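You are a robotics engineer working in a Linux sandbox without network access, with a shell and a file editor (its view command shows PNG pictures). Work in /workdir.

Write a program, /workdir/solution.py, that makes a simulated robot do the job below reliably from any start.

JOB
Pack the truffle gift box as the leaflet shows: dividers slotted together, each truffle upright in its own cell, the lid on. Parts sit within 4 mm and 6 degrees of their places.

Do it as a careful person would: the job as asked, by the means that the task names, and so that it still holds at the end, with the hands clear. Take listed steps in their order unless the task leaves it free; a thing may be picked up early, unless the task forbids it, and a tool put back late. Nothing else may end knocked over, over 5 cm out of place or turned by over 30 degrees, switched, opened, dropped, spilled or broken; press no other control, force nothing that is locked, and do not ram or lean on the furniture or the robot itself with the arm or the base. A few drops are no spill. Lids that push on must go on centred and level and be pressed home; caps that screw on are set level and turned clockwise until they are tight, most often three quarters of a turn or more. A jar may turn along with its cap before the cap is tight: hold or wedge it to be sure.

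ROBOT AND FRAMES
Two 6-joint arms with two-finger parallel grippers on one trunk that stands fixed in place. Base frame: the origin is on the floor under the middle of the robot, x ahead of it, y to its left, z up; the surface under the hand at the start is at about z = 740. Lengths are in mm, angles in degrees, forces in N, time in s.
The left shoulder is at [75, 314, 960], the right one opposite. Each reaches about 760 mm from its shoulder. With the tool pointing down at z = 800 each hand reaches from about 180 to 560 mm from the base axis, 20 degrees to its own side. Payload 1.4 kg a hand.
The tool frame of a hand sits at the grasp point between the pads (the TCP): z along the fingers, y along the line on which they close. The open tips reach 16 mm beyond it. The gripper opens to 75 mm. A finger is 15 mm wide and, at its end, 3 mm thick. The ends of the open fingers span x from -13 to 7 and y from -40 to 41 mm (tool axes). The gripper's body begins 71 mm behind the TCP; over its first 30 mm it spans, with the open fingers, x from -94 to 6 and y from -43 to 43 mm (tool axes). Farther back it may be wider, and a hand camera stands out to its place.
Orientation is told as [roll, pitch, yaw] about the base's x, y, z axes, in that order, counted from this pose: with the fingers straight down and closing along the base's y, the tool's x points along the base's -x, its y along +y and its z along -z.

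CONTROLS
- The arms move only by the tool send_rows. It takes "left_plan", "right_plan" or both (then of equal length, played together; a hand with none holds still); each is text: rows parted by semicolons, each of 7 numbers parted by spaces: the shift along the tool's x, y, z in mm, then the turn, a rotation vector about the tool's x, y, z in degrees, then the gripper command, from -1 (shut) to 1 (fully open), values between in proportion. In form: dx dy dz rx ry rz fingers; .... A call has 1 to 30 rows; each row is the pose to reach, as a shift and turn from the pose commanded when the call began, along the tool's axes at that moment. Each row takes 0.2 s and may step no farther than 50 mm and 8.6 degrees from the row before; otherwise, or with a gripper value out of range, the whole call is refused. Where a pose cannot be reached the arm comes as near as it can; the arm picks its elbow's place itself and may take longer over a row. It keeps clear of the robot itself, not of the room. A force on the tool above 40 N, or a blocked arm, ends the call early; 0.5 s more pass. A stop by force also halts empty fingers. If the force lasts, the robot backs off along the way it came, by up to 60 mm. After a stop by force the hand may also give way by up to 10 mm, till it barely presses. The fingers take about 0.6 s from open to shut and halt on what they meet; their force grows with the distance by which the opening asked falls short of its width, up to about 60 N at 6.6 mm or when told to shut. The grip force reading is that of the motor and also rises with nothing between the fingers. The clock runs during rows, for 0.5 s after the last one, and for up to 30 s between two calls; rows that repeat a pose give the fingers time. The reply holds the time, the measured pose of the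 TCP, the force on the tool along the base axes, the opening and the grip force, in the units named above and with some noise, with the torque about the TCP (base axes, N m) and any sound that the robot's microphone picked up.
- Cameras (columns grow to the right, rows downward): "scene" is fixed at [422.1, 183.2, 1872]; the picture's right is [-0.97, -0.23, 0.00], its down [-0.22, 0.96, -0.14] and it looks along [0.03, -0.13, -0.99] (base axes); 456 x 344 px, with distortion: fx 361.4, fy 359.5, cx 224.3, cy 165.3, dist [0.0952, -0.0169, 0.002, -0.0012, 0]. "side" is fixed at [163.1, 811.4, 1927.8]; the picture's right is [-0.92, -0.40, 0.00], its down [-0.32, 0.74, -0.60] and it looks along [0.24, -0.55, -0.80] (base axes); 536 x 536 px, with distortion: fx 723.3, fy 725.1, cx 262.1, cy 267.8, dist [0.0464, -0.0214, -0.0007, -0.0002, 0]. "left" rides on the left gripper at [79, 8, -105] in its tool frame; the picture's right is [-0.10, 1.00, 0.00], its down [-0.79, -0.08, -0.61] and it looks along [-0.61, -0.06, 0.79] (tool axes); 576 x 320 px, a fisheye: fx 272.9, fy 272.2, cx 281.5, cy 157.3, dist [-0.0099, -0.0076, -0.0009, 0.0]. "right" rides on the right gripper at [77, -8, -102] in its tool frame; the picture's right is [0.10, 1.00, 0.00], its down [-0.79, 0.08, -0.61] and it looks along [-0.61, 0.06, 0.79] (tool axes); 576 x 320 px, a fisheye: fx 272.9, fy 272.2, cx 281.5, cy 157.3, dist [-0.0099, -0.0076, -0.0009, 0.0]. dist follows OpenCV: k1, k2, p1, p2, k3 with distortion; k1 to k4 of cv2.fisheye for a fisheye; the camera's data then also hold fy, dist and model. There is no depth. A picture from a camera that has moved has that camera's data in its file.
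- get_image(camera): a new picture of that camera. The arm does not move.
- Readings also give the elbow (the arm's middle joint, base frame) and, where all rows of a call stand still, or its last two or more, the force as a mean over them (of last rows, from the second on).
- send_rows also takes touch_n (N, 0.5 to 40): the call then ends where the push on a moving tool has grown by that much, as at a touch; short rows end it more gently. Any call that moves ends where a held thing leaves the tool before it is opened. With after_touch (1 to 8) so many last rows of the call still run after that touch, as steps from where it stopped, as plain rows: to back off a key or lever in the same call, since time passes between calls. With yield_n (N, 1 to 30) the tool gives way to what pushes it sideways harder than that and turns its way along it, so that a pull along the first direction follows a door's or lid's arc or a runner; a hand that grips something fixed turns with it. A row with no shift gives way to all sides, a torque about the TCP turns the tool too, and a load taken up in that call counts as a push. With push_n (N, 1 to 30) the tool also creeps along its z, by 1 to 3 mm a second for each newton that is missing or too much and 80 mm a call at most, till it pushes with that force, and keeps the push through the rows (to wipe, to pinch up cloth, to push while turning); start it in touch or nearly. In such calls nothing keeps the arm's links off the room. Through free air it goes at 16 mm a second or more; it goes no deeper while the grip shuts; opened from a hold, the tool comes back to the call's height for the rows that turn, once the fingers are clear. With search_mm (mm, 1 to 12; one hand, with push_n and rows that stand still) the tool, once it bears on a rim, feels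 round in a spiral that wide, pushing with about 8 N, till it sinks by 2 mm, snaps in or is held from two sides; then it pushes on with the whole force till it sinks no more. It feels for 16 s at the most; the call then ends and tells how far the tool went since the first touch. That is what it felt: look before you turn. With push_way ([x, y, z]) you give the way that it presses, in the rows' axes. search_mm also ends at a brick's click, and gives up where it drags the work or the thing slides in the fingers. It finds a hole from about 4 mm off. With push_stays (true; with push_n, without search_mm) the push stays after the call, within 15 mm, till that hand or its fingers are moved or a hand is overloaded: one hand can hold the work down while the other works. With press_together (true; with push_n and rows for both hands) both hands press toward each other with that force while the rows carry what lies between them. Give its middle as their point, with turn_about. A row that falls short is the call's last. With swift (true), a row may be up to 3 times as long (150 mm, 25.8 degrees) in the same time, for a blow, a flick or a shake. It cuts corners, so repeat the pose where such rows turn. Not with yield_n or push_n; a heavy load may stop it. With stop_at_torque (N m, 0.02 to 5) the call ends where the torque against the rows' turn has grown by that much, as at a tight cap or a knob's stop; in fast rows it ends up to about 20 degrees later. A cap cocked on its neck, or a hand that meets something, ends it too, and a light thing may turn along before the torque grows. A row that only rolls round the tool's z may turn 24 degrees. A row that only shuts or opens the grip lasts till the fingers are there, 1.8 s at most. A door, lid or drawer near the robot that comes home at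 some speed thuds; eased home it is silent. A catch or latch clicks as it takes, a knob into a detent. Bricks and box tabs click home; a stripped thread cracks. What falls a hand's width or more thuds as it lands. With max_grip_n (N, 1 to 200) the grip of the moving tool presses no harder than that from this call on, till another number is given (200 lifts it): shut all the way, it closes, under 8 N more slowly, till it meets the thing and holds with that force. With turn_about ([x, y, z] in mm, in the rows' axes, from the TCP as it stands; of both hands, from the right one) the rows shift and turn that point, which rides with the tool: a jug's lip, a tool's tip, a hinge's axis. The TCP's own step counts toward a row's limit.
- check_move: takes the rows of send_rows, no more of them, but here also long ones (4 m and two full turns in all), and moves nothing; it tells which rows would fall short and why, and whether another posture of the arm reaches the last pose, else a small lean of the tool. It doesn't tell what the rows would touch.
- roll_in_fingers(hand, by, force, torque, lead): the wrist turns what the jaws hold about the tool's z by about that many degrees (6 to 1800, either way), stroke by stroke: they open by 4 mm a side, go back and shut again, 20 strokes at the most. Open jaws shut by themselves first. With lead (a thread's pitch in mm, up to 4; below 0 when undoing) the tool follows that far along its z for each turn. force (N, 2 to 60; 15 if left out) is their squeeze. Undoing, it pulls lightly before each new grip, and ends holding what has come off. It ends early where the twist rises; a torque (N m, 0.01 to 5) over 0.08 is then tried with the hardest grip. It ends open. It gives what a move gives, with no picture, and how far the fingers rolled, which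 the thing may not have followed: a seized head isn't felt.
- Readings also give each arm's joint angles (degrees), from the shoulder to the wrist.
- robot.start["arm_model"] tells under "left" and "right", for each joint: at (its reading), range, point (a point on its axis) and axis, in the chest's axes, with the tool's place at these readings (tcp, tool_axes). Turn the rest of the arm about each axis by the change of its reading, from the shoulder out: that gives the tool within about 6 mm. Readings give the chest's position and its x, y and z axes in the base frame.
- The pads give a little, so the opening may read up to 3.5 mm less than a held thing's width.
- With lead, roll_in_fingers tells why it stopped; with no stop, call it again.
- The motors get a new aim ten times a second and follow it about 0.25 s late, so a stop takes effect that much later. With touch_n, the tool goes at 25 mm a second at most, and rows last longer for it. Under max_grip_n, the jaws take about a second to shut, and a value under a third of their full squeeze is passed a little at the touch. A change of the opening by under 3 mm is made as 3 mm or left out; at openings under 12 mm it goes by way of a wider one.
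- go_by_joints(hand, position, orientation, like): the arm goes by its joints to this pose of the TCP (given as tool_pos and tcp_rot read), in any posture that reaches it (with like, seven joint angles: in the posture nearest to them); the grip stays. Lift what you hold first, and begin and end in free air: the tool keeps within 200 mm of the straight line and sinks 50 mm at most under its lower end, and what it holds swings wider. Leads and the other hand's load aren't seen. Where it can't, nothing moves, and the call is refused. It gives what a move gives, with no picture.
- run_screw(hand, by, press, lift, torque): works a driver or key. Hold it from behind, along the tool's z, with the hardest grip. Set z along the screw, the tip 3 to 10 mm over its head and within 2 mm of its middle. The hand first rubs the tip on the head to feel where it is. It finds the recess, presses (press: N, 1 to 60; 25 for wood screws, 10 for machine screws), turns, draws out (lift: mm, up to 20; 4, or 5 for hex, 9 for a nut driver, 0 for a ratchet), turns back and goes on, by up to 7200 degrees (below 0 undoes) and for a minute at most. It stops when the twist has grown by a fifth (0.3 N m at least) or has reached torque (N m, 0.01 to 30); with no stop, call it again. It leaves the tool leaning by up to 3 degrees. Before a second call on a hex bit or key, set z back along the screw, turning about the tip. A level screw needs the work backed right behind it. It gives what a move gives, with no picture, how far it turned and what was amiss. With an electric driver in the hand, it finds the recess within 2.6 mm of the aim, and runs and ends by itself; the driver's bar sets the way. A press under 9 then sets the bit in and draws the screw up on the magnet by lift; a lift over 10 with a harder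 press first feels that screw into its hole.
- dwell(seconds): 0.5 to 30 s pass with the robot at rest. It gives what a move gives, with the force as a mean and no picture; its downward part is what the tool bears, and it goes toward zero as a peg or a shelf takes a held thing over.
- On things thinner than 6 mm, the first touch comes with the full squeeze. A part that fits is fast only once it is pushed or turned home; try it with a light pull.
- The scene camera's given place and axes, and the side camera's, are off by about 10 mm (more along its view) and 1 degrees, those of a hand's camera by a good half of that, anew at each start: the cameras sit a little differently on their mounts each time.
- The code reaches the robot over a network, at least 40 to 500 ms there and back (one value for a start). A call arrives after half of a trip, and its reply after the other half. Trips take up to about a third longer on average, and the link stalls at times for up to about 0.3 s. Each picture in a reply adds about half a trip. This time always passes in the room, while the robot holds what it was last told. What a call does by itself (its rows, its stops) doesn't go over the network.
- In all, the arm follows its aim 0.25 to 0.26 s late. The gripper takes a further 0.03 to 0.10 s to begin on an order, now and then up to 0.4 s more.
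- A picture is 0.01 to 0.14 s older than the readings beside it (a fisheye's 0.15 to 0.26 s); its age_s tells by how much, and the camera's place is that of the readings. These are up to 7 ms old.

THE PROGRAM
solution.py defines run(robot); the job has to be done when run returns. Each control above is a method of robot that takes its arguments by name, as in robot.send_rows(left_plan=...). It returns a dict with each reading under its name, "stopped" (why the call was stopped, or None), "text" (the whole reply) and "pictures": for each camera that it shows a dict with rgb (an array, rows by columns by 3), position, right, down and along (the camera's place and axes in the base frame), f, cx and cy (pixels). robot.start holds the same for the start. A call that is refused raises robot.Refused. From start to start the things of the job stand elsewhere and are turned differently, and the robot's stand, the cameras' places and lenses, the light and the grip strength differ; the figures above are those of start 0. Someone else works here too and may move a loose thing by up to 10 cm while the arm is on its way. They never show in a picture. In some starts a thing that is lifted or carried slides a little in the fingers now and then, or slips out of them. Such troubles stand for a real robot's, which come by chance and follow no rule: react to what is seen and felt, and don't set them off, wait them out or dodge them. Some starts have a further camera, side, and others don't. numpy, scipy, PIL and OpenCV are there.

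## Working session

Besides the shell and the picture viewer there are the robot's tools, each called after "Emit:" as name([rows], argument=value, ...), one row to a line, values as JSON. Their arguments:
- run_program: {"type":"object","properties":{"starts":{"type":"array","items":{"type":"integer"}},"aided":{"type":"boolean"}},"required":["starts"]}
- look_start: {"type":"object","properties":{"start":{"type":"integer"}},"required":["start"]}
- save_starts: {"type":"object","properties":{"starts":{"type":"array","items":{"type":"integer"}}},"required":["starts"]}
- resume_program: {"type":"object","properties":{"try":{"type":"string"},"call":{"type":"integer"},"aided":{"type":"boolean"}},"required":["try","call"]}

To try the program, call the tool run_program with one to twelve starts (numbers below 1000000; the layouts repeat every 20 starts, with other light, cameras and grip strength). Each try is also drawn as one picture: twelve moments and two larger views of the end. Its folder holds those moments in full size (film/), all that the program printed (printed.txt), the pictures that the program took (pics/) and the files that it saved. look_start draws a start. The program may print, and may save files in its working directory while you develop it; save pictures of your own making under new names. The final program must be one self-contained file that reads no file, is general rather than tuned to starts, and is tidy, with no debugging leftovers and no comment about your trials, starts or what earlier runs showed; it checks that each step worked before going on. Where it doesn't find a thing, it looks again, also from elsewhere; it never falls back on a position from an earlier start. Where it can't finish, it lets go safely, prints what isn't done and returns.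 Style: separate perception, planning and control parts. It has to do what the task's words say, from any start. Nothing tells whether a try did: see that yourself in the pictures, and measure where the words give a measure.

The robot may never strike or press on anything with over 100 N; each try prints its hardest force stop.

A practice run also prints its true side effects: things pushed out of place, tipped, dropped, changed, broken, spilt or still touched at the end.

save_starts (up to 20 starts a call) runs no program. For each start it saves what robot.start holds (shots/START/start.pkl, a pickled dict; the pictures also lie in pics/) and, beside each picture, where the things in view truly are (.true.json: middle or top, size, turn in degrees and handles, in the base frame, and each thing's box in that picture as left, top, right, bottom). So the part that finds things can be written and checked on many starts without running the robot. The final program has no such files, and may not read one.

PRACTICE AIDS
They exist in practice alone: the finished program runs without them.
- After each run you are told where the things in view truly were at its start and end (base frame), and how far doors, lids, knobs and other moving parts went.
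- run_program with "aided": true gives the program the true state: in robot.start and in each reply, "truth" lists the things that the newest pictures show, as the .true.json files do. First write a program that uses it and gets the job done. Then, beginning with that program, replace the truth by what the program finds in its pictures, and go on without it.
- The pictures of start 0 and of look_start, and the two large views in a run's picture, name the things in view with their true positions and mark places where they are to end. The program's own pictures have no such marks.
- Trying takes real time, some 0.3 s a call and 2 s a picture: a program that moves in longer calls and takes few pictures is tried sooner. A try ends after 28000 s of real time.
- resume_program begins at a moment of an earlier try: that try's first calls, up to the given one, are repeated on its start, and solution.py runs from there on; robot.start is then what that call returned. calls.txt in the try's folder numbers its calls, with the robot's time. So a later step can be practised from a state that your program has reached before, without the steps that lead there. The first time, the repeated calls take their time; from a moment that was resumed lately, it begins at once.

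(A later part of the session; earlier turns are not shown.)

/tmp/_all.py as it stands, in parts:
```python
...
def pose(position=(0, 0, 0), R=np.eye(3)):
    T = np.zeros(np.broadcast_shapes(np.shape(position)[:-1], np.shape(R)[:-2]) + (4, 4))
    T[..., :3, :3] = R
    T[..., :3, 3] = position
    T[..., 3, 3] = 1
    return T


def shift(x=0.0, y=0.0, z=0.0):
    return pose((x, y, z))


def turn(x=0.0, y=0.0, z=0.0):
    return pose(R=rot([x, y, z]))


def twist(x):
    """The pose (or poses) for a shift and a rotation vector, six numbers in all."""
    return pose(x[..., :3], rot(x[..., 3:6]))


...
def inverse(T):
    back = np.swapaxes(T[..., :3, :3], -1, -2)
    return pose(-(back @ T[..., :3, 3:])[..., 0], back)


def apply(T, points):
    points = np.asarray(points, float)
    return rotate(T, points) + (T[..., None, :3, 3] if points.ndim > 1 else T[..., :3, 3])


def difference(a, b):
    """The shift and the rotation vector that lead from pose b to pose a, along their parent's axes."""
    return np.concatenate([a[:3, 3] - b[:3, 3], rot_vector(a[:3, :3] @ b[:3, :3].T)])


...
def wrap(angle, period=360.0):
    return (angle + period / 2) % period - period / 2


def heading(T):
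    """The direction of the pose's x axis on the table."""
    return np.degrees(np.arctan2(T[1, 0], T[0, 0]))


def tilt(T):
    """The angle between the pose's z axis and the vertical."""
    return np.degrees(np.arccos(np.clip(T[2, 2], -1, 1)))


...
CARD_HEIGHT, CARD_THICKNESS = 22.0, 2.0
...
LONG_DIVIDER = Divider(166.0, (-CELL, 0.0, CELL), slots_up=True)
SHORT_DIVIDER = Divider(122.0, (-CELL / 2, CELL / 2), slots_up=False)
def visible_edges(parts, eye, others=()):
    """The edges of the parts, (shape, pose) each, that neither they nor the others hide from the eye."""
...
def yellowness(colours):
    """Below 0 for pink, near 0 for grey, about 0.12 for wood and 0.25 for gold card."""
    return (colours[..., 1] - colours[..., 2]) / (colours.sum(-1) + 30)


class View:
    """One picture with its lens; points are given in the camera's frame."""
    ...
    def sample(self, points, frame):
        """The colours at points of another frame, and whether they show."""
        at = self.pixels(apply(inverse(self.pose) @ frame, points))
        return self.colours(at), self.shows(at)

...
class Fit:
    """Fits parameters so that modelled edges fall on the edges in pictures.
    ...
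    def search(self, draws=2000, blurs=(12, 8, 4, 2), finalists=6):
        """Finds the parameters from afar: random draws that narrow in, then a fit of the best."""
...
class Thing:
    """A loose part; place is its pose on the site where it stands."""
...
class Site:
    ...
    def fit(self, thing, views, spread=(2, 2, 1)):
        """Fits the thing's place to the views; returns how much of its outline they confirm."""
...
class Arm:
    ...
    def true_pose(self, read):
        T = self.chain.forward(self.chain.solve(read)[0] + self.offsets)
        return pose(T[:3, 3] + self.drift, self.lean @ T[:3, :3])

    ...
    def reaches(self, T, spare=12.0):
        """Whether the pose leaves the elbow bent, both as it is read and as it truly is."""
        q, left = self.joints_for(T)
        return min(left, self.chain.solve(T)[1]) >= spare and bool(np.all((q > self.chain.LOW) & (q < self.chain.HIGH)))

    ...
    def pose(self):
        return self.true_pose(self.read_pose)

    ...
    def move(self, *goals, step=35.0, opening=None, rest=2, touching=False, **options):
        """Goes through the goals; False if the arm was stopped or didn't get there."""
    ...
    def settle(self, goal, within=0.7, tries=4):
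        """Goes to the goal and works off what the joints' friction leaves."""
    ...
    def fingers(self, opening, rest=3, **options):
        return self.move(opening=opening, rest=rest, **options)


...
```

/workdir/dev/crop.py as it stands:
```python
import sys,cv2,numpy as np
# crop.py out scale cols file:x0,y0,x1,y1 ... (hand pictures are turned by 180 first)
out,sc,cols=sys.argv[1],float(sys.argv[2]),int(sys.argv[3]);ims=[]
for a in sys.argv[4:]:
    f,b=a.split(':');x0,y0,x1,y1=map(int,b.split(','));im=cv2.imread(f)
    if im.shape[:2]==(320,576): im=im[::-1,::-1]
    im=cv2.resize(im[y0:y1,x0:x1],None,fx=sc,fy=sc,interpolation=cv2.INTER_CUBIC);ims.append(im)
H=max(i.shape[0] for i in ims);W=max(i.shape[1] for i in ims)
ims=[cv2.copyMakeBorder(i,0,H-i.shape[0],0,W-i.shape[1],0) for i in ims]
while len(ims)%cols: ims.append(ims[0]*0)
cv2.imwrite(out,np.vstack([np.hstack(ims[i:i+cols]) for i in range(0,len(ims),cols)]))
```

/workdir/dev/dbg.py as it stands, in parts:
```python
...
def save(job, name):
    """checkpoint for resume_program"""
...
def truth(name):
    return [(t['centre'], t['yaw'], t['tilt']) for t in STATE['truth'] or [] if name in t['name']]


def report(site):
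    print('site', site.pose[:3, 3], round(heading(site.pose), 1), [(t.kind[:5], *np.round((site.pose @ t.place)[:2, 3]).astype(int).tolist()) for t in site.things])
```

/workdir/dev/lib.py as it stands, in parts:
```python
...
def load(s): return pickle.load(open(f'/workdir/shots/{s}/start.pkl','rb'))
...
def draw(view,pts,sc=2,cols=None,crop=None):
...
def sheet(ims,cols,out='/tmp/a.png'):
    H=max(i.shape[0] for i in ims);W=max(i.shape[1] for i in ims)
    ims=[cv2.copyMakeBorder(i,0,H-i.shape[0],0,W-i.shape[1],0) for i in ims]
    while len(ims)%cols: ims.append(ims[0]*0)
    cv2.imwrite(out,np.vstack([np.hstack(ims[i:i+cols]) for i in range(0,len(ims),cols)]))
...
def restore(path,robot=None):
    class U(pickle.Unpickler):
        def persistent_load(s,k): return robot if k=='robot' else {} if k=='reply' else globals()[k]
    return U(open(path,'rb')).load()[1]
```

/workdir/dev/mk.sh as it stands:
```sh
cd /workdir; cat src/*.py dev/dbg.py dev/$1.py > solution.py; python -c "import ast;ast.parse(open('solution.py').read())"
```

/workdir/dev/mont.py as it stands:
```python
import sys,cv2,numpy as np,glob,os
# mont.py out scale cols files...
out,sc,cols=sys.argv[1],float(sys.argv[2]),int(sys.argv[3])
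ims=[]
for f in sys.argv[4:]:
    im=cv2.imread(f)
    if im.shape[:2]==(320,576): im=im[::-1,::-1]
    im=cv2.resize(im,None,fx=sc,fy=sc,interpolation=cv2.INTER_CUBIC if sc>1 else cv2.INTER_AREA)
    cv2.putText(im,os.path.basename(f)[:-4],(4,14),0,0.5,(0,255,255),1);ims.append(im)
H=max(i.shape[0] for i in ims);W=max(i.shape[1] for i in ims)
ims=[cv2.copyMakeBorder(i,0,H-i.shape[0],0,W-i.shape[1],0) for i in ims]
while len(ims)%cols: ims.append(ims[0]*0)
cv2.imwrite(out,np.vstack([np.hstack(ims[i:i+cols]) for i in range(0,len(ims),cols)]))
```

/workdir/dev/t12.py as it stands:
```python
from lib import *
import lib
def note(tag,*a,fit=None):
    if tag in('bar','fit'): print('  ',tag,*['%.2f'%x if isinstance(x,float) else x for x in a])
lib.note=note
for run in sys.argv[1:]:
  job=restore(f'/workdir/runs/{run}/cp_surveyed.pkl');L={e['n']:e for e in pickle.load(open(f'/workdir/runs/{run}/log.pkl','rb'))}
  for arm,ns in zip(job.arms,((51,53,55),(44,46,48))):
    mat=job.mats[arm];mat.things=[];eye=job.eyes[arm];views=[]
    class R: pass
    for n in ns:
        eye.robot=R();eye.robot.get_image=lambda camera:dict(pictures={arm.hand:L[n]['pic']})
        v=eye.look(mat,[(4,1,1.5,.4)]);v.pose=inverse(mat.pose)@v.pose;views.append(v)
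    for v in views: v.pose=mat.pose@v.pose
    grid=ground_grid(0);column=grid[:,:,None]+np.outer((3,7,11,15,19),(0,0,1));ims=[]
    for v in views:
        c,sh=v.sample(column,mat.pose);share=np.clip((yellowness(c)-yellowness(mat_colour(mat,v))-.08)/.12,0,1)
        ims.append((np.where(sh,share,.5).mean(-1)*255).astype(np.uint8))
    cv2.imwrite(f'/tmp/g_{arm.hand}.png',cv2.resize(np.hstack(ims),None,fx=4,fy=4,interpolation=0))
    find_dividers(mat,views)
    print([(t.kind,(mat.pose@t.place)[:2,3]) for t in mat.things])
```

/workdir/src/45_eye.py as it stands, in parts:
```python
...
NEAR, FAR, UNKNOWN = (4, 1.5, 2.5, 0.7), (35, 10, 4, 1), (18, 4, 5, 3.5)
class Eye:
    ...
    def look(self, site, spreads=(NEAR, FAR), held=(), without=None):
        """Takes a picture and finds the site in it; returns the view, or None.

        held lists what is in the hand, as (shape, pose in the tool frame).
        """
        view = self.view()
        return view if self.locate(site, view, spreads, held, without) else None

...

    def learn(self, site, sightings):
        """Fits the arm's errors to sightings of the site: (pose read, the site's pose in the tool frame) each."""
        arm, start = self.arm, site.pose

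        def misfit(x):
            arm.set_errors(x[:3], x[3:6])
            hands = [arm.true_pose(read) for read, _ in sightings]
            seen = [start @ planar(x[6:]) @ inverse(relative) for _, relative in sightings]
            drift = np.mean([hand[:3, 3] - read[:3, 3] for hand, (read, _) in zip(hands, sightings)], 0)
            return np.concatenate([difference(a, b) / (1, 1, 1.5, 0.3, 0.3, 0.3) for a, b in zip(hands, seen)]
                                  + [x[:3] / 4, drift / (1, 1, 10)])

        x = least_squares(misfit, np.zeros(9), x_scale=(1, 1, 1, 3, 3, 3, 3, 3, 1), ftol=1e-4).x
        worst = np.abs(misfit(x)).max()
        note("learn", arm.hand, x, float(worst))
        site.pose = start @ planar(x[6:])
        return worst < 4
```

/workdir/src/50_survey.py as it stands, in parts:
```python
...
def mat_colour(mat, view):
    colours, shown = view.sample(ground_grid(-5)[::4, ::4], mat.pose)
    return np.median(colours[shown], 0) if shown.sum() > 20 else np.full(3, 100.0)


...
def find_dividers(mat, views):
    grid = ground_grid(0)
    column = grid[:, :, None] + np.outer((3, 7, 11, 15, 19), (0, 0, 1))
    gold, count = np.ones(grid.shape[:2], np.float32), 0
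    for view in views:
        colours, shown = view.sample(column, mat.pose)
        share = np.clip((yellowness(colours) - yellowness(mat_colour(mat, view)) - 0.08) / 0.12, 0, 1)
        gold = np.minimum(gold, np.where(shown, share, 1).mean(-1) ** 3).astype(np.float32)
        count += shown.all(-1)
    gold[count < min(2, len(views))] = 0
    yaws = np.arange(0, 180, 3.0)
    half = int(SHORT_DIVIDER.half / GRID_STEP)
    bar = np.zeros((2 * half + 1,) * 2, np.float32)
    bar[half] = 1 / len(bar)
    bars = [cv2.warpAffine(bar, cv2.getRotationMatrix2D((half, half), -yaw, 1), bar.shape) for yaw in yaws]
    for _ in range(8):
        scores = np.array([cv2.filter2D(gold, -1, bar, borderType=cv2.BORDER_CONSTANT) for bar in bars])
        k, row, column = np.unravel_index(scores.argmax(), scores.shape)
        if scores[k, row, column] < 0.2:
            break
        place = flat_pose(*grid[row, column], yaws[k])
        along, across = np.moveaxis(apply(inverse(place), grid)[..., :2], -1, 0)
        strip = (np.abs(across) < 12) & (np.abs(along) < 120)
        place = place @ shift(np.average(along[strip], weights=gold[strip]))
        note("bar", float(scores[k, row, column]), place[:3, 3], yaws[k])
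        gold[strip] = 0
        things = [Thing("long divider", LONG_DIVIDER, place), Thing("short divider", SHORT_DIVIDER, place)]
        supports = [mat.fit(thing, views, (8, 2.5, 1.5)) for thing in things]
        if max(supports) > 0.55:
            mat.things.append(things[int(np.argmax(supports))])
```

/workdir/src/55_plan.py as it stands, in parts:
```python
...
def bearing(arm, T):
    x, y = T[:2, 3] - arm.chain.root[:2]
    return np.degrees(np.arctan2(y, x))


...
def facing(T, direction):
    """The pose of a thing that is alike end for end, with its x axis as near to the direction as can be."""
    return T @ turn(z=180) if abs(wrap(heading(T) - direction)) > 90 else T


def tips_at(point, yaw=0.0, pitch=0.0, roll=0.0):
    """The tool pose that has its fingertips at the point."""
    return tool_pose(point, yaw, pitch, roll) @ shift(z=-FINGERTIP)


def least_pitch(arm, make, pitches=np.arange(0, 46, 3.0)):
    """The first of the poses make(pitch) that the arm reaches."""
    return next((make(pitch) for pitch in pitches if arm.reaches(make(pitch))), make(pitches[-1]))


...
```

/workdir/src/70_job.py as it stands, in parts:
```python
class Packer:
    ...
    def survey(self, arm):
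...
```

View /tmp/a.png

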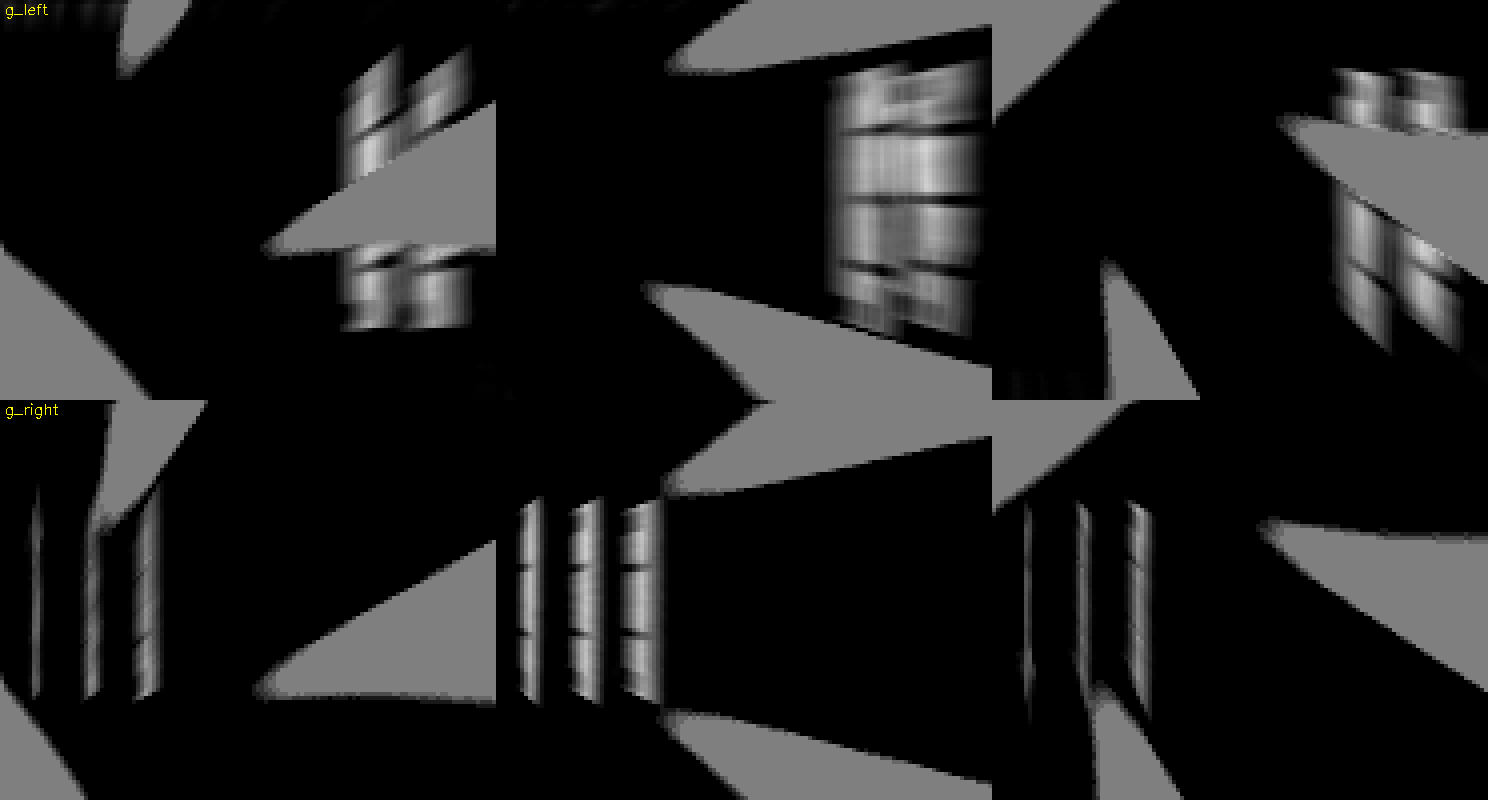

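```bash
cd /workdir; python - <<'E'
p='src/50_survey.py';s=open(p).read()
a=s.index("    gold, count = np.ones(");b=s.index("    yaws = np.arange(0, 180")
s=s[:a]+'''    gold, count = 0.0, 0.0
    for view in views:
        colours, shown = view.sample(column, mat.pose)
        share = np.clip((yellowness(colours) - yellowness(mat_colour(mat, view)) - 0.06) / 0.12, 0, 1)
        gold += (share * shown).mean(-1)
        count += shown.mean(-1)
    gold = (gold / np.maximum(count, 0.8)).astype(np.float32)
'''+s[b:]
s=s.replace("if scores[k, row, column] < 0.2:","if scores[k, row, column] < 0.25:")
s=s.replace('''        strip = (np.abs(across) < 12) & (np.abs(along) < 120)
        place = place @ shift(np.average(along[strip], weights=gold[strip]))
''','''        strip = (np.abs(across) < 4) & (np.abs(along) < 125)
        place = place @ shift(np.average(along[strip], weights=gold[strip]))
''').replace("        gold[strip] = 0\n","        gold[(np.abs(across) < 22) & (np.abs(along) < 125)] = 0\n")
open(p,'w').write(s)
E
cd dev; python t12.py 007_start8 007_start13
```

```text
   bar 0.79 [75.2  -4.37  8.  ] 90.00
   fit long divider 0.69 [ 3.31  0.77 -0.18]
   fit short divider 0.67 [-17.72   0.97  -0.45]
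   bar 0.78 [112.7   -3.14   8.  ] 90.00
   fit long divider 0.63 [ 1.79 -1.64  0.05]
   fit short divider 0.60 [23.27 -1.25 -0.2 ]
   bar 0.34 [135.2   -8.13   8.  ] 90.00
   fit long divider 0.46 [ 8.73 16.37 -0.69]
   fit short divider 0.49 [-12.94  16.08  -1.02]
[('long divider', array([651.98, 337.87])), ('long divider', array([691.86, 336.51]))]
   bar 0.70 [-64.8    0.08   8.  ] 90.00
   fit long divider 0.64 [21.25 -0.38 -0.02]
   fit short divider 0.85 [-0.28 -0.31  0.08]
   bar 0.64 [-99.8    0.04   8.  ] 90.00
   fit long divider 0.62 [-21.27  -0.29  -0.08]
   fit short divider 0.86 [-0.57 -0.25 -0.04]
   bar 0.57 [-134.8     0.73    8.  ] 90.00
   fit long divider 0.69 [20.31 -0.3   0.01]
   fit short divider 0.86 [-1.18 -0.31  0.02]
[('short divider', array([ 521.62, -295.31])), ('short divider', array([ 486.56, -295.45])), ('short divider', array([ 451.62, -295.19]))]
   bar 0.79 [75.2 -7.1  8. ] 90.00
   fit long divider 0.54 [ 6.82  1.22 -0.42]
   fit short divider 0.56 [-15.05   1.4   -0.46]
   bar 0.70 [112.7  -7.7   8. ] 90.00
   fit long divider 0.58 [ 6.19 -1.3   0.32]
   fit short divider 0.62 [-14.44  -0.64   0.08]
   bar 0.30 [135.2  -11.81   8.  ] 90.00
   fit long divider 0.43 [13.13 14.98  0.43]
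   fit short divider 0.42 [-8.62 12.37 -1.72]
[('short divider', array([658.97, 324.59])), ('short divider', array([698.51, 324.69]))]
   bar 0.72 [-64.8   -2.43   8.  ] 90.00
   fit long divider 0.63 [-20.07  -0.24   0.15]
   fit short divider 0.90 [ 1.96 -0.14  0.05]
   bar 0.62 [-99.8   -1.34   8.  ] 90.00
   fit long divider 0.66 [-20.28  -0.14  -0.02]
   fit short divider 0.92 [ 0.72 -0.08  0.01]
   bar 0.60 [-134.8    -0.85    8.  ] 90.00
   fit long divider 0.68 [21.69 -0.03  0.18]
   fit short divider 0.85 [ 0.61 -0.05  0.16]
[('short divider', array([ 519.83, -281.63])), ('short divider', array([ 484.76, -281.52])), ('short divider', array([ 449.74, -280.85]))]
```

```bash
cd /workdir; python - <<'E'
p='src/50_survey.py';s=open(p).read()
a=s.index("        strip = (np.abs(across) < 4)")
s=s[:a]+'''        strip = (np.abs(across) < 4) & (np.abs(along) < 125) & (gold > 0.6 * scores[k, row, column])
        first, last = np.percentile(along[strip], (2, 98))
        gold[(np.abs(across) < 25) & (np.abs(along) < 125)] = 0
        kind, shape = ("long divider", LONG_DIVIDER) if last - first > 138 else ("short divider", SHORT_DIVIDER)
        thing = Thing(kind, shape, place @ shift((first + last) / 2))
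        note("bar", float(scores[k, row, column]), place[:3, 3], yaws[k], float(last - first))
        if last - first > 80 and mat.fit(thing, views, (5, 2.5, 1.5)) > 0.5:
            mat.things.append(thing)
'''
open(p,'w').write(s)
E
cd dev; python t12.py 007_start8 007_start13; cd ..; ls runs/007_start13/pics | head -30; python dev/crop.py /tmp/a.png 4 2 runs/007_start13/pics/021_left.png:60,170,520,320 runs/007_start13/pics/030_left.png:100,130,560,280 runs/007_start13/pics/032_left.png:40,130,500,280 runs/007_start8/pics/021_left.png:60,170,520,320
```

```text
   bar 0.79 [ 75.2 -19.6   8. ] 90.00 152.50
   fit long divider 0.69 [-0.19  0.76 -0.2 ]
   bar 0.78 [112.7  -2.1   8. ] 90.00 152.50
   fit long divider 0.63 [-0.49 -1.64  0.04]
   bar 0.27 [137.7 -27.1   8. ] 90.00 110.10
   fit short divider 0.49 [ 4.75 18.52 -1.01]
[('long divider', array([651.98, 337.89])), ('long divider', array([691.86, 336.52]))]
   bar 0.70 [-64.8   0.4   8. ] 90.00 113.00
   fit short divider 0.85 [ 0.39 -0.31  0.07]
   bar 0.64 [-99.8   0.4   8. ] 90.00 112.50
   fit short divider 0.86 [ 0.33 -0.25 -0.04]
   bar 0.57 [-134.8    0.4    8. ] 90.00 115.10
   fit short divider 0.87 [-0.78 -0.31  0.02]
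[('short divider', array([ 521.62, -295.31])), ('short divider', array([ 486.56, -295.44])), ('short divider', array([ 451.62, -295.17]))]
   bar 0.79 [75.2 -4.6  8. ] 90.00 140.00
   fit long divider 0.54 [ 6.81  1.22 -0.42]
   bar 0.70 [112.7 -19.6   8. ] 90.00 145.00
   fit long divider 0.58 [ 3.13 -1.29  0.29]
[('long divider', array([659.09, 346.44])), ('long divider', array([699.1 , 345.35]))]
   bar 0.72 [-64.8   0.4   8. ] 90.00 112.50
   fit short divider 0.90 [ 0.39 -0.14  0.05]
   bar 0.62 [-99.8   0.4   8. ] 90.00 112.50
   fit short divider 0.92 [ 0.23 -0.08  0.01]
   bar 0.60 [-134.8    0.4    8. ] 90.00 112.50
   fit short divider 0.85 [ 0.61 -0.05  0.16]
[('short divider', array([ 519.83, -281.63])), ('short divider', array([ 484.76, -281.51])), ('short divider', array([ 449.74, -280.86]))]
000_left.json
000_left.png
000_right.json
000_right.png
000_scene.json
000_scene.png
000_side.json
000_side.png
003_right.json
003_right.png
005_right.json
005_right.png
008_right.json
008_right.png
011_left.json
011_left.png
014_left.json
014_left.png
016_left.json
016_left.png
017_scene.json
017_scene.png
020_left.json
020_left.png
022_left.json
022_left.png
025_left.json
025_left.png
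034_left.json
034_left.png[ WARN:0@0.008] global loadsave.cpp:275 findDecoder imread_('runs/007_start13/pics/021_left.png'): can't open/read file: check file path/integrity
Traceback (most recent call last):
  File "/workdir/dev/crop.py", line 6, in <module>
    if im.shape[:2]==(320,576): im=im[::-1,::-1]
       ^^^^^^^^
AttributeError: 'NoneType' object has no attribute 'shape'
```

```bash
cd /workdir; sed -i 's/last - first > 138/last - first > 127/' src/50_survey.py; ls runs/007_start13/pics/*png | tail -16 | tr '\n' ' '; python dev/crop.py /tmp/a.png 3.2 2 runs/007_start13/pics/025_left.png:150,150,450,320 runs/007_start13/pics/036_left.png:130,100,430,270 runs/007_start8/pics/025_left.png:150,150,450,320  runs/007_start8/pics/036_left.png:130,100,430,270
```

```text
runs/007_start13/pics/025_left.png runs/007_start13/pics/034_left.png runs/007_start13/pics/036_left.png runs/007_start13/pics/039_left.png runs/007_start13/pics/040_left.png runs/007_start13/pics/041_left.png runs/007_start13/pics/042_left.png runs/007_start13/pics/046_right.png runs/007_start13/pics/048_right.png runs/007_start13/pics/051_right.png runs/007_start13/pics/054_right.png runs/007_start13/pics/056_right.png runs/007_start13/pics/059_right.png runs/007_start13/pics/063_left.png runs/007_start13/pics/065_left.png runs/007_start13/pics/068_left.png 
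```

View /tmp/a.png

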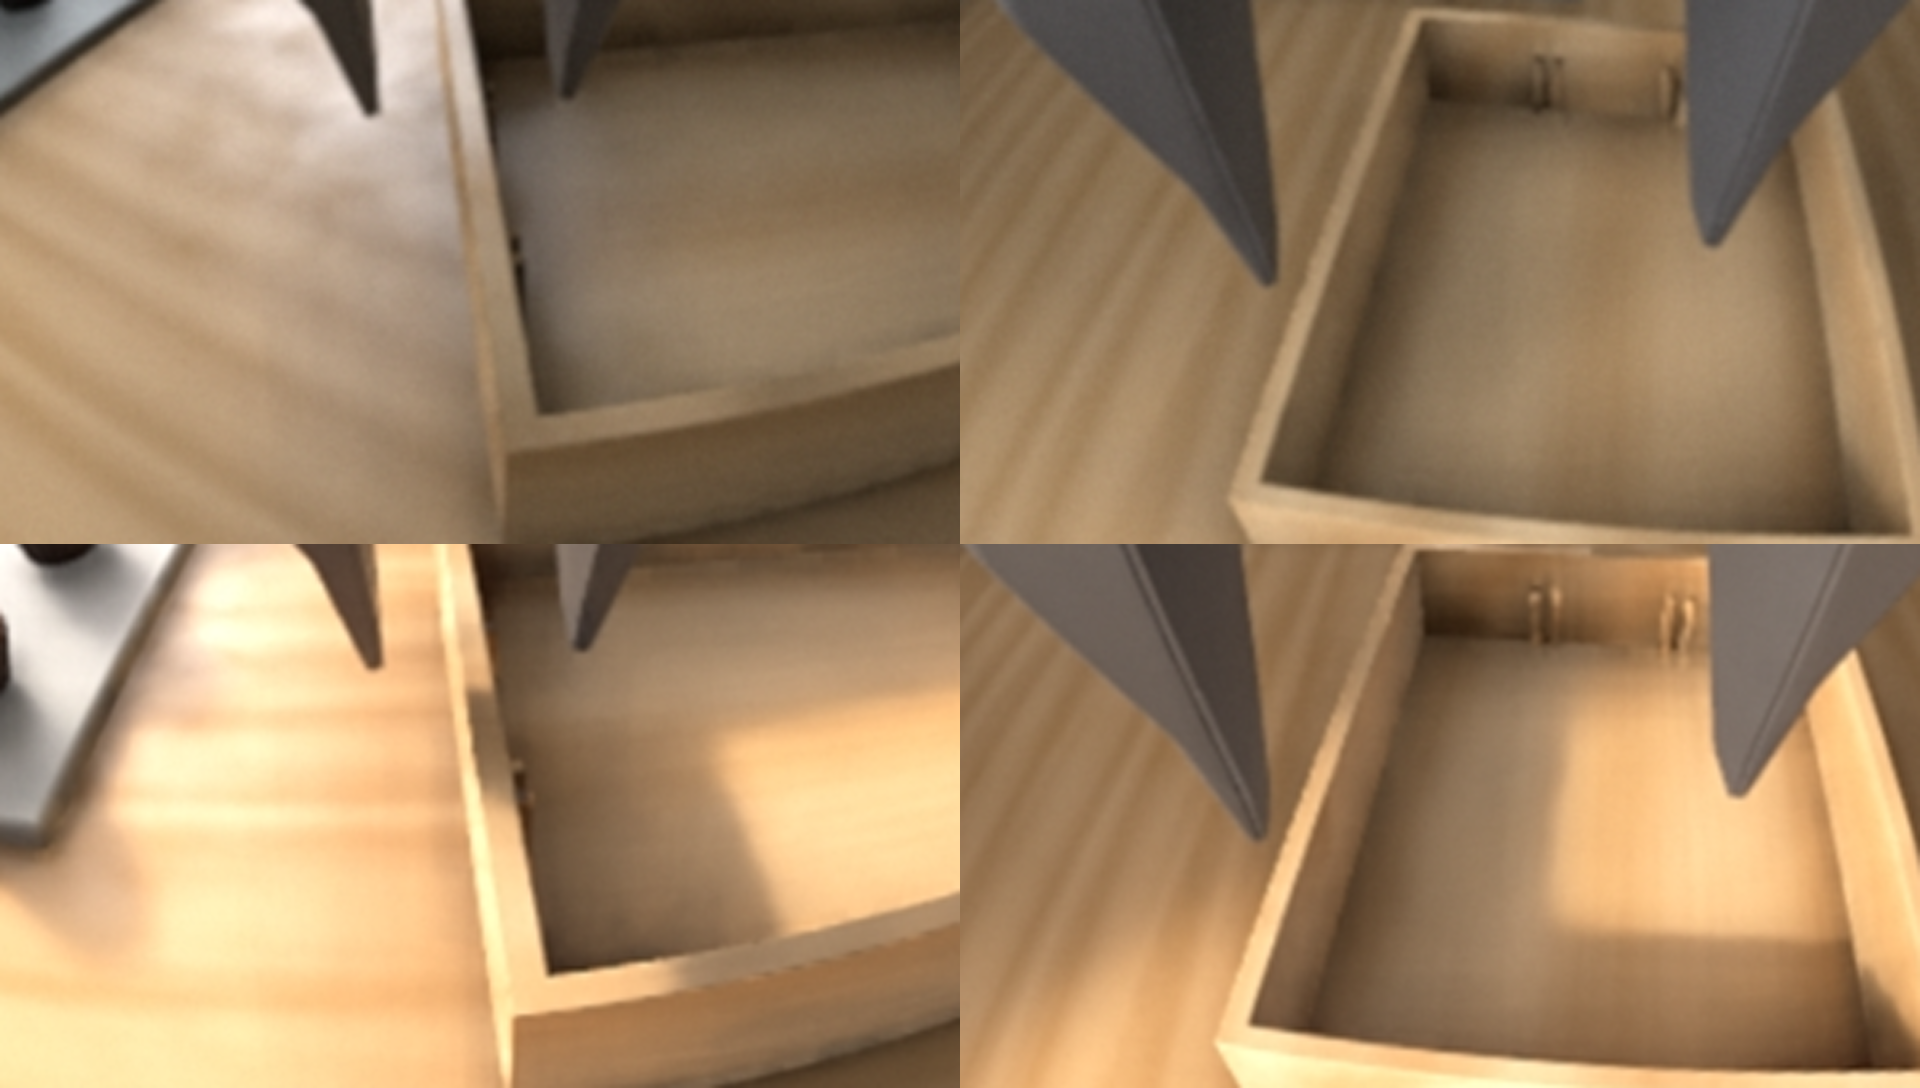

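```bash
cd /workdir; cat >> src/55_plan.py <<'E'


def card_grip(arm, card, depth, pitch):
    """The tool pose that pinches a standing card's top, leaning outward as far as the reach demands."""
    hinge = card @ shift(max(card_half(card) - 62, 0) * -1, 0, CARD_HEIGHT - depth / 2)
E
python - <<'E'
p='/workdir/src/55_plan.py';s=open(p).read()
s=s[:s.index("def card_grip")]+'''def card_grip(arm, shape, card, depth, pitch):
    """The tool pose that pinches a standing card's top, leaning outward as far as the reach demands.

    It is set toward the camera's end of the card so that this end stays in view.
    """
    hinge = card @ shift(min(62 - shape.half, 0), 0, CARD_HEIGHT - depth / 2)
    outward = np.sign(wrap(bearing(arm, card) - heading(card)))
    return least_lean(arm, lambda roll: hinge @ tips_at((0, 0, 0), 0, pitch, outward * roll) @ shift(z=depth / 2))
'''
s=s.replace('''def least_pitch(arm, make, pitches=np.arange(0, 46, 3.0)):
    """The first of the poses make(pitch) that the arm reaches."""
    return next((make(pitch) for pitch in pitches if arm.reaches(make(pitch))), make(pitches[-1]))''','''def least_lean(arm, make, most=45):
    """Of the poses make(angle), that with the least angle which the arm reaches."""
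    return next((make(angle) for angle in range(0, most, 2) if arm.reaches(make(angle))), make(most))''').replace("least_pitch","least_lean")
open(p,'w').write(s)
p='/workdir/src/70_job.py';s=open(p).read().replace("least_pitch","least_lean");open(p,'w').write(s)
p='/workdir/src/45_eye.py';s=open(p).read()
s=s.replace('''    def learn(self''','''    def in_hand(self, view, shape, guess, spread):
        """The pose of the held thing in the tool frame, or None if it isn't there."""
        start = inverse(self.mount) @ guess
        edges = visible_edges([(shape, np.eye(4))], inverse(start)[:3, 3])
        fit = Fit([(view, edges, lambda x: start @ twist(x))], spread).search(draws=1000)
        note("in_hand", fit.support, fit.x, fit.deviation, fit=fit)
        return guess @ twist(fit.x) if fit.support > 0.5 else None

    def learn(self''')
open(p,'w').write(s)
E
cat > dev/e6.py <<'E'


def main(robot):
    job = restore(robot, '/workdir/runs/007_start13/cp_surveyed.pkl'); L, R = job.arms
    job.survey(L); arm = L; eye = job.eyes[L]; mat = job.mats[L]; report(mat); save(job, 'a')
    t = min((t for t in mat.things if t.kind == 'long divider'), key=lambda t: (mat.pose @ t.place)[0, 3])
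    t.place = inverse(mat.pose) @ facing(mat.pose @ t.place, -90)
    grip = lambda: card_grip(arm, t.shape, mat.pose @ t.place, 6, 0)
    arm.move(shift(z=75) @ grip(), opening=14)
    for h in (30, 10):
        arm.move(shift(z=h) @ grip()); v = eye.look(mat, (NEAR,)); mat.fit(t, [v], (3, 2, 1))
        print(h, (mat.pose @ t.place)[:3, 3], tilt(grip() @ turn(x=180)), truth('long'))
    arm.settle(grip()); v = eye.look(mat, (NEAR,)); mat.fit(t, [v], (1, 1, .5)); print(difference(arm.pose, grip()))
    G = inverse(arm.pose) @ mat.pose @ t.place
    arm.fingers(0, rest=7, max_grip_n=12); eye.view(); print(truth('long'), arm.opening, arm.force, arm.reply['left_grip_force'])
    for k in range(3):
        arm.move(shift(z=4) @ arm.true_pose(arm.aim), step=2, touching=True); eye.view(); print(truth('long'), arm.opening, arm.force)
    arm.fingers(0, rest=3, max_grip_n=40)
    arm.move(shift(z=30) @ arm.pose)
    ideal = inverse(shift(-21, 0, 16) @ tips_at((0, 0, 0)))
    H = eye.in_hand(eye.view(), t.shape, ideal, (3, .5, 2, 2, 2, 1)); print(truth('long'), (arm.pose @ H @ shift(z=11))[:3, 3], tilt(arm.pose @ H))
    save(job, 'b')
E
sh dev/mk.sh e6; tail -3 runs/007_start13/calls.txt
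```

```text
53 78.2 s get_image
54 81.1 s send_rows
55 81.2 s get_image
```

Emit:
resume_program(try="runs/007_start13", call=55, aided=true)

```text
start 13: the program ran to its end; ended at 117 s after 27 calls; force stops 0; side effects: long divider is still touched; picture: runs/008_start13/film.png
truly, at the start (base frame, mm): gift box middle [558.0, 17.0, 759.0], turned -55.0 degrees; long divider middle [658.0, 350.0, 759.0], turned -90.0 degrees; long divider middle [698.0, 350.0, 759.0], turned -90.0 degrees; short divider middle [448.0, -275.0, 759.0], turned -90.0 degrees; short divider middle [483.0, -275.0, 759.0], turned -90.0 degrees; short divider middle [518.0, -275.0, 759.0], turned -90.0 degrees; carob truffle middle [468.0, 437.0, 763.0], turned -90.0 degrees; carob truffle middle [468.0, 379.0, 763.0], turned -90.0 degrees; carob truffle middle [468.0, 321.0, 763.0], turned -90.0 degrees; carob truffle middle [468.0, 263.0, 763.0], turned -90.0 degrees; coconut truffle middle [528.0, 437.0, 763.0], turned -90.0 degrees; coconut truffle middle [528.0, 379.0, 763.0], turned -90.0 degrees; coconut truffle middle [528.0, 321.0, 763.0], turned -90.0 degrees; coconut truffle middle [528.0, 263.0, 763.0], turned -90.0 degrees; raspberry truffle middle [588.0, 437.0, 763.0], turned -90.0 degrees; raspberry truffle middle [588.0, 379.0, 763.0], turned -90.0 degrees
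truly, at the end (base frame, mm): gift box middle [408.0, 16.0, 759.0], turned -88.0 degrees; long divider middle [652.0, 349.0, 788.0], turned -89.0 degrees; long divider middle [694.0, 350.0, 785.0], turned -90.0 degrees; short divider middle [448.0, -275.0, 759.0], turned -90.0 degrees; short divider middle [483.0, -275.0, 759.0], turned -90.0 degrees; short divider middle [518.0, -275.0, 759.0], turned -90.0 degrees; carob truffle middle [465.0, 437.0, 767.0], turned -90.0 degrees; carob truffle middle [465.0, 379.0, 767.0], turned -90.0 degrees; carob truffle middle [465.0, 321.0, 767.0], turned -90.0 degrees; carob truffle middle [465.0, 263.0, 767.0], turned -90.0 degrees; coconut truffle middle [525.0, 437.0, 772.0], turned -90.0 degrees; coconut truffle middle [525.0, 379.0, 772.0], turned -90.0 degrees; coconut truffle middle [525.0, 321.0, 772.0], turned -90.0 degrees; coconut truffle middle [525.0, 263.0, 772.0], turned -90.0 degrees; raspberry truffle middle [585.0, 437.0, 778.0], turned -90.0 degrees; raspberry truffle middle [584.0, 379.0, 778.0], turned -90.0 degrees
site [586.75 345.69 740.  ] -0.1 [('long ', 661, 345), ('long ', 701, 345), ('carob', 471, 432), ('carob', 471, 258), ('carob', 472, 374), ('carob', 472, 316), ('raspb', 590, 374), ('raspb', 591, 316), ('raspb', 591, 258), ('cocon', 532, 258), ('cocon', 532, 375), ('cocon', 532, 316), ('cocon', 533, 432), ('carob', 650, 317)]
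checkpoint a call 61
30 [662.44 346.19 748.  ] 20.000000000000068 [([658.0, 350.0, 759.0], -90.0, 0), ([698.0, 350.0, 759.0], -90.0, 0)]
10 [663.01 343.67 748.  ] 20.000000000000068 [([658.0, 350.0, 759.0], -90.0, 0), ([698.0, 350.0, 759.0], -90.0, 0)]
[-0.17 -0.48 -3.29  0.27  0.47  0.26]
[([657.0, 350.0, 759.0], -90.0, 6), ([698.0, 350.0, 759.0], -90.0, 0)] 4.2 [ 7.4  0.7 -0.2] 12.6
[([657.0, 350.0, 760.0], -90.0, 6), ([698.0, 350.0, 760.0], -90.0, 0)] 4.2 [-1.8  1.  -4.9]
[([657.0, 350.0, 762.0], -90.0, 7), ([698.0, 350.0, 762.0], -90.0, 1)] 3.8 [ 0.  -0.1 -5. ]
[([657.0, 350.0, 764.0], -90.0, 7), ([697.0, 350.0, 764.0], -90.0, 1)] 3.8 [ 2.5  0.7 -6.9]
[([652.0, 349.0, 788.0], -89.0, 14), ([694.0, 350.0, 785.0], -90.0, 6)] [658.87 346.65 789.28] 15.801425705229244
checkpoint b call 82
```

```bash
cd /workdir; python dev/mont.py /tmp/a.png 1.4 3 shots/0/pics/*scene.png shots/5/pics/*scene.png shots/0/pics/*side.png; ls runs/008_start13/ runs/008_start13/film | head -60 | tr '\n' ' '; python - <<'E'
import sys;sys.path.insert(0,'/workdir/dev')
from lib import *
ims=[]
for s in (0,5,9,14):
    v=View(load(s)['pictures']['scene'])
    P=np.array([(x,y,740) for x in np.arange(100,900,100) for y in np.arange(-600,601,10)]+[(x,y,740) for x in np.arange(100,900,10) for y in (-500,0,500)])
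    ims.append(draw(v,apply(inverse(v.pose),P),2))
sheet(ims,2)
E
```

```text
runs/008_start13/: calls.txt cp_a.pkl cp_b.pkl film film.png fit_057_001_locate.jpg fit_059_002_locate.jpg fit_061_003_locate.jpg fit_064_004_locate.jpg fit_064_005_fit.jpg fit_066_006_locate.jpg fit_066_007_fit.jpg fit_071_008_locate.jpg fit_071_009_fit.jpg fit_082_010_in_hand.jpg log.pkl notes.txt pics printed.txt solution.py  runs/008_start13/film: 00_0s.png 01_12s.png 02_20s.png 03_32s.png 04_44s.png 05_51s.png 06_63s.png 07_69s.png 08_81s.png 09_99s.png 10_105s.png 11_117s.png 
```

View /tmp/a.png

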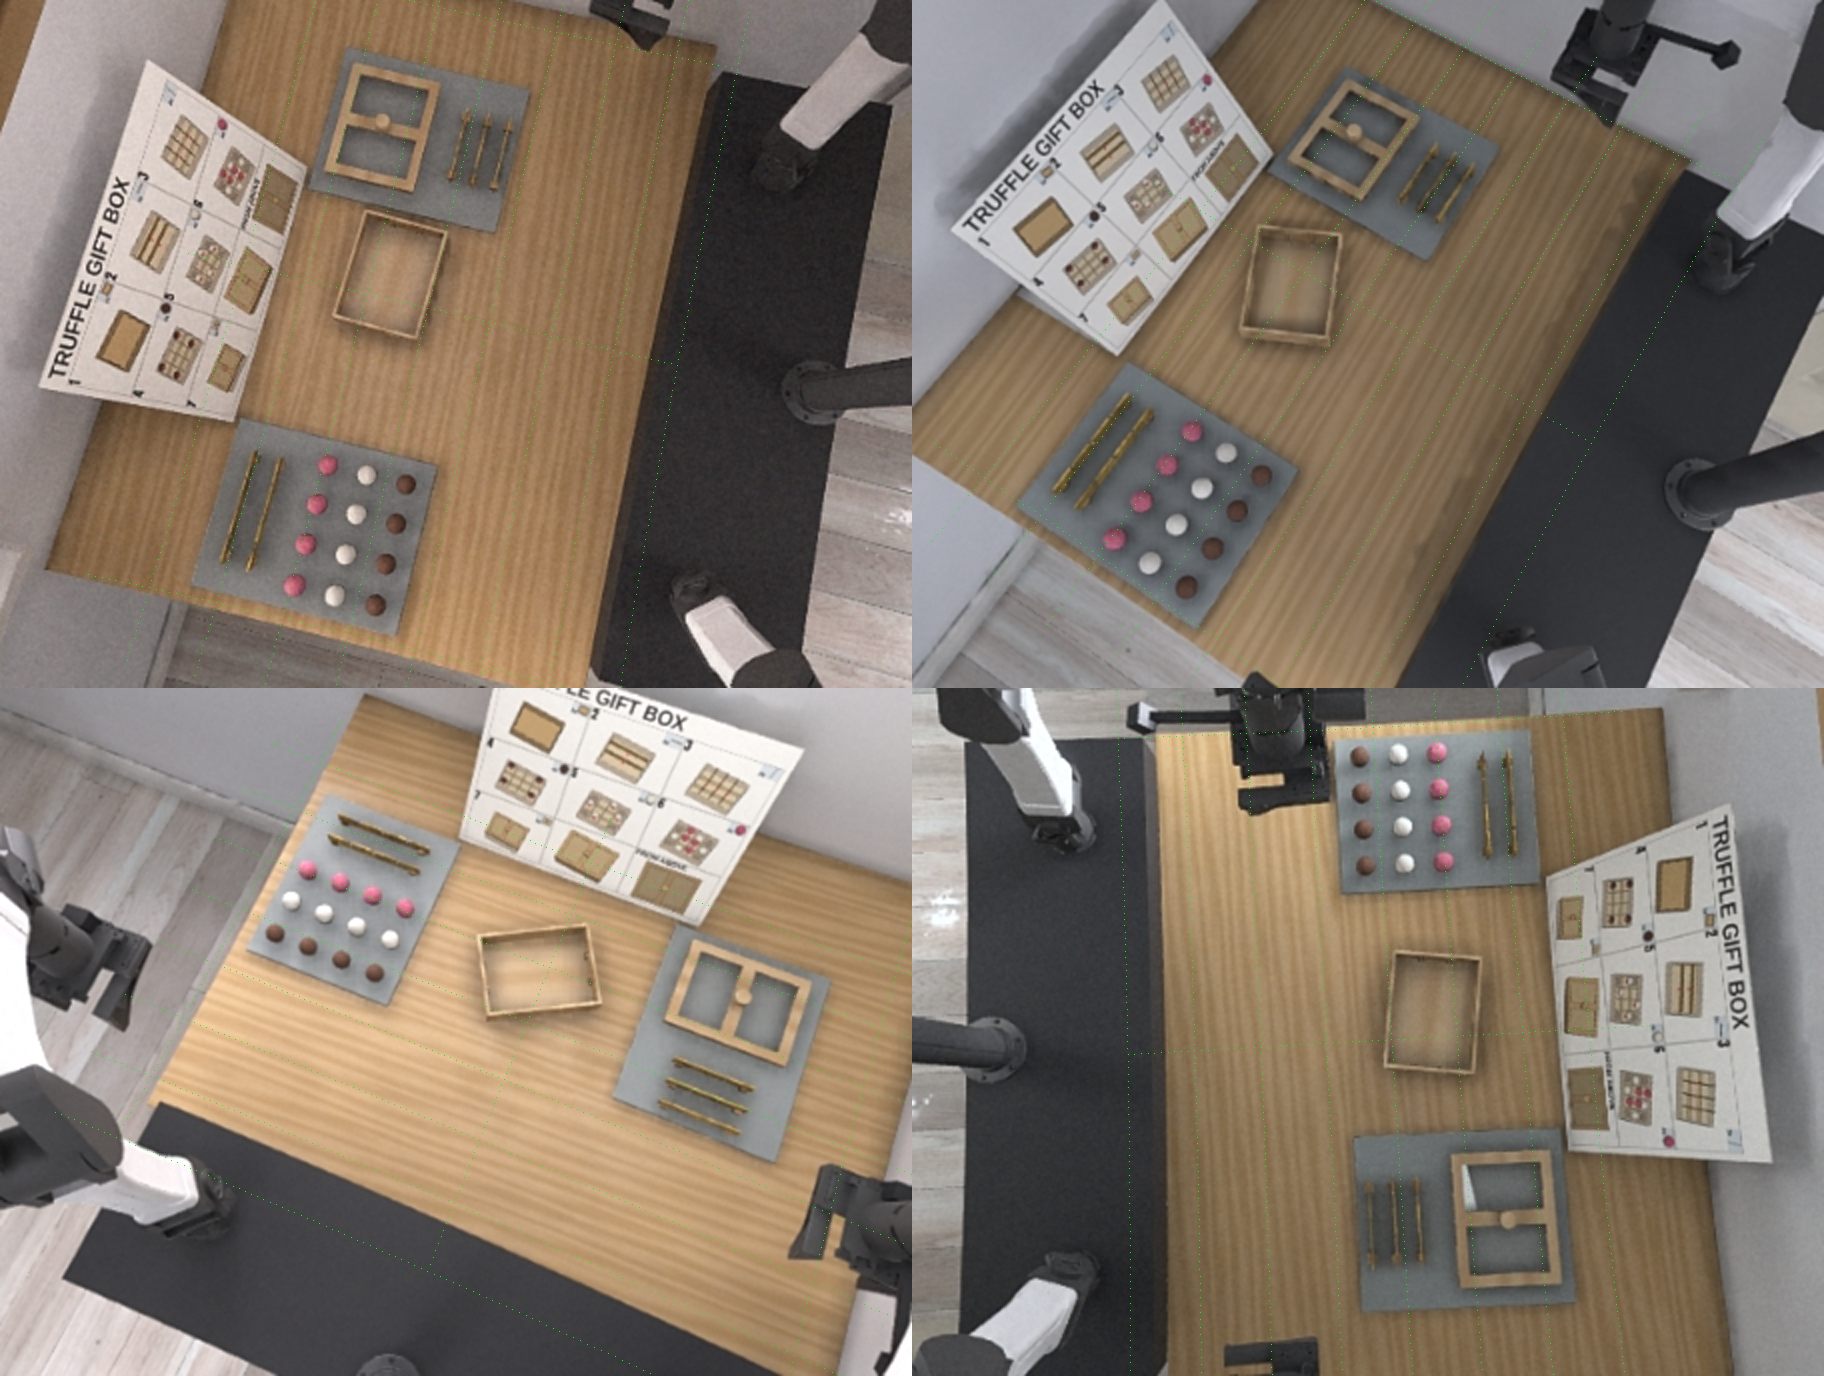

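```bash
cd /workdir; cat > dev/e6.py <<'E'


def main(robot):
    job = restore(robot, '/workdir/runs/008_start13/cp_a.pkl'); L, R = job.arms
    arm = L; eye = job.eyes[L]; mat = job.mats[L]; mat.things = mat.things[:-1]
    t = min((t for t in mat.things if t.kind == 'long divider'), key=lambda t: (mat.pose @ t.place)[0, 3])
    spot = shift(t.place[0, 3] - 24, t.place[1, 3], 8)
    grip = inverse(mat.pose) @ least_lean(arm, lambda p: mat.pose @ spot @ tips_at((0, 0, 0), 0, p)); print(tilt(grip @ turn(x=180)))
    for h in (70, 30):
        arm.move(shift(z=h) @ mat.pose @ grip, opening=60); eye.look(mat, (NEAR,))
    arm.move(shift(z=3) @ mat.pose @ grip, step=15)
    for d in (0, -3, -6):
        arm.move(shift(z=d) @ mat.pose @ grip, step=5, touching=True); print(d, difference(arm.pose, mat.pose @ grip), arm.force)
    for k in range(3):
        arm.move(shift(-50, -3) @ arm.true_pose(arm.aim), step=10, touching=True); eye.view()
        print(arm.pose[:3, 3], arm.force, truth('long'))
    arm.move(shift(z=50) @ arm.pose); mat.pose = shift(-150, -9) @ mat.pose
    eye.look(mat); report(mat); save(job, 'b')
E
sh dev/mk.sh e6
```

```text
(no output)
```

Emit:
resume_program(try="runs/008_start13", call=61, aided=true)

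```text
start 13: the program ran to its end; ended at 110 s after 16 calls; force stops 0; side effects: none; picture: runs/009_start13/film.png
truly, at the start (base frame, mm): gift box middle [558.0, 17.0, 759.0], turned -55.0 degrees; long divider middle [658.0, 350.0, 759.0], turned -90.0 degrees; long divider middle [698.0, 350.0, 759.0], turned -90.0 degrees; short divider middle [448.0, -275.0, 759.0], turned -90.0 degrees; short divider middle [483.0, -275.0, 759.0], turned -90.0 degrees; short divider middle [518.0, -275.0, 759.0], turned -90.0 degrees; carob truffle middle [468.0, 437.0, 763.0], turned -90.0 degrees; carob truffle middle [468.0, 379.0, 763.0], turned -90.0 degrees; carob truffle middle [468.0, 321.0, 763.0], turned -90.0 degrees; carob truffle middle [468.0, 263.0, 763.0], turned -90.0 degrees; coconut truffle middle [528.0, 437.0, 763.0], turned -90.0 degrees; coconut truffle middle [528.0, 379.0, 763.0], turned -90.0 degrees; coconut truffle middle [528.0, 321.0, 763.0], turned -90.0 degrees; coconut truffle middle [528.0, 263.0, 763.0], turned -90.0 degrees; raspberry truffle middle [588.0, 437.0, 763.0], turned -90.0 degrees; raspberry truffle middle [588.0, 379.0, 763.0], turned -90.0 degrees
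truly, at the end (base frame, mm): gift box middle [408.0, 16.0, 759.0], turned -88.0 degrees; long divider middle [658.0, 350.0, 759.0], turned -90.0 degrees; long divider middle [698.0, 350.0, 759.0], turned -90.0 degrees; short divider middle [448.0, -275.0, 759.0], turned -90.0 degrees; short divider middle [483.0, -275.0, 759.0], turned -90.0 degrees; short divider middle [518.0, -275.0, 759.0], turned -90.0 degrees; carob truffle middle [468.0, 437.0, 763.0], turned -90.0 degrees; carob truffle middle [394.0, 382.0, 755.0], turned -109.0 degrees; carob truffle middle [466.0, 321.0, 763.0], turned -100.0 degrees; carob truffle middle [468.0, 263.0, 763.0], turned -90.0 degrees; coconut truffle middle [528.0, 437.0, 763.0], turned -90.0 degrees; coconut truffle middle [453.0, 388.0, 763.0], turned -68.0 degrees; coconut truffle middle [516.0, 327.0, 763.0], turned -114.0 degrees; coconut truffle middle [528.0, 263.0, 763.0], turned -90.0 degrees; raspberry truffle middle [588.0, 437.0, 763.0], turned -90.0 degrees; raspberry truffle middle [482.0, 391.0, 763.0], turned -122.0 degrees
24.000000000000004
0 [-0.28  0.21  3.19  0.02 -0.33  0.15] [4.2 0.2 7.9]
-3 [-0.49 -0.29  2.4   0.02 -0.33  0.05] [ 2.2  0.1 10.7]
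-6 [-0.58  0.51  1.81 -0.07 -0.33  0.11] [ 1.6 -0.2 12.4]
[603.54 344.82 765.89] [7.4 0.2 3.9] [([658.0, 350.0, 759.0], -90.0, 0), ([698.0, 350.0, 759.0], -90.0, 0)]
[549.11 341.45 766.03] [5.9 0.4 2.1] [([658.0, 350.0, 759.0], -90.0, 0), ([698.0, 350.0, 759.0], -90.0, 0)]
[491.59 338.4  766.47] [ 4.2 -0.9 -0.1] [([658.0, 350.0, 759.0], -90.0, 0), ([698.0, 350.0, 759.0], -90.0, 0)]
site [438.77 337.26 740.  ] 0.4 [('long ', 513, 338), ('long ', 553, 338), ('carob', 323, 423), ('carob', 324, 249), ('carob', 324, 364), ('carob', 324, 306), ('raspb', 442, 366), ('raspb', 443, 308), ('raspb', 444, 250), ('cocon', 384, 249), ('cocon', 384, 366), ('cocon', 384, 307), ('cocon', 385, 423)]
checkpoint b call 77
```

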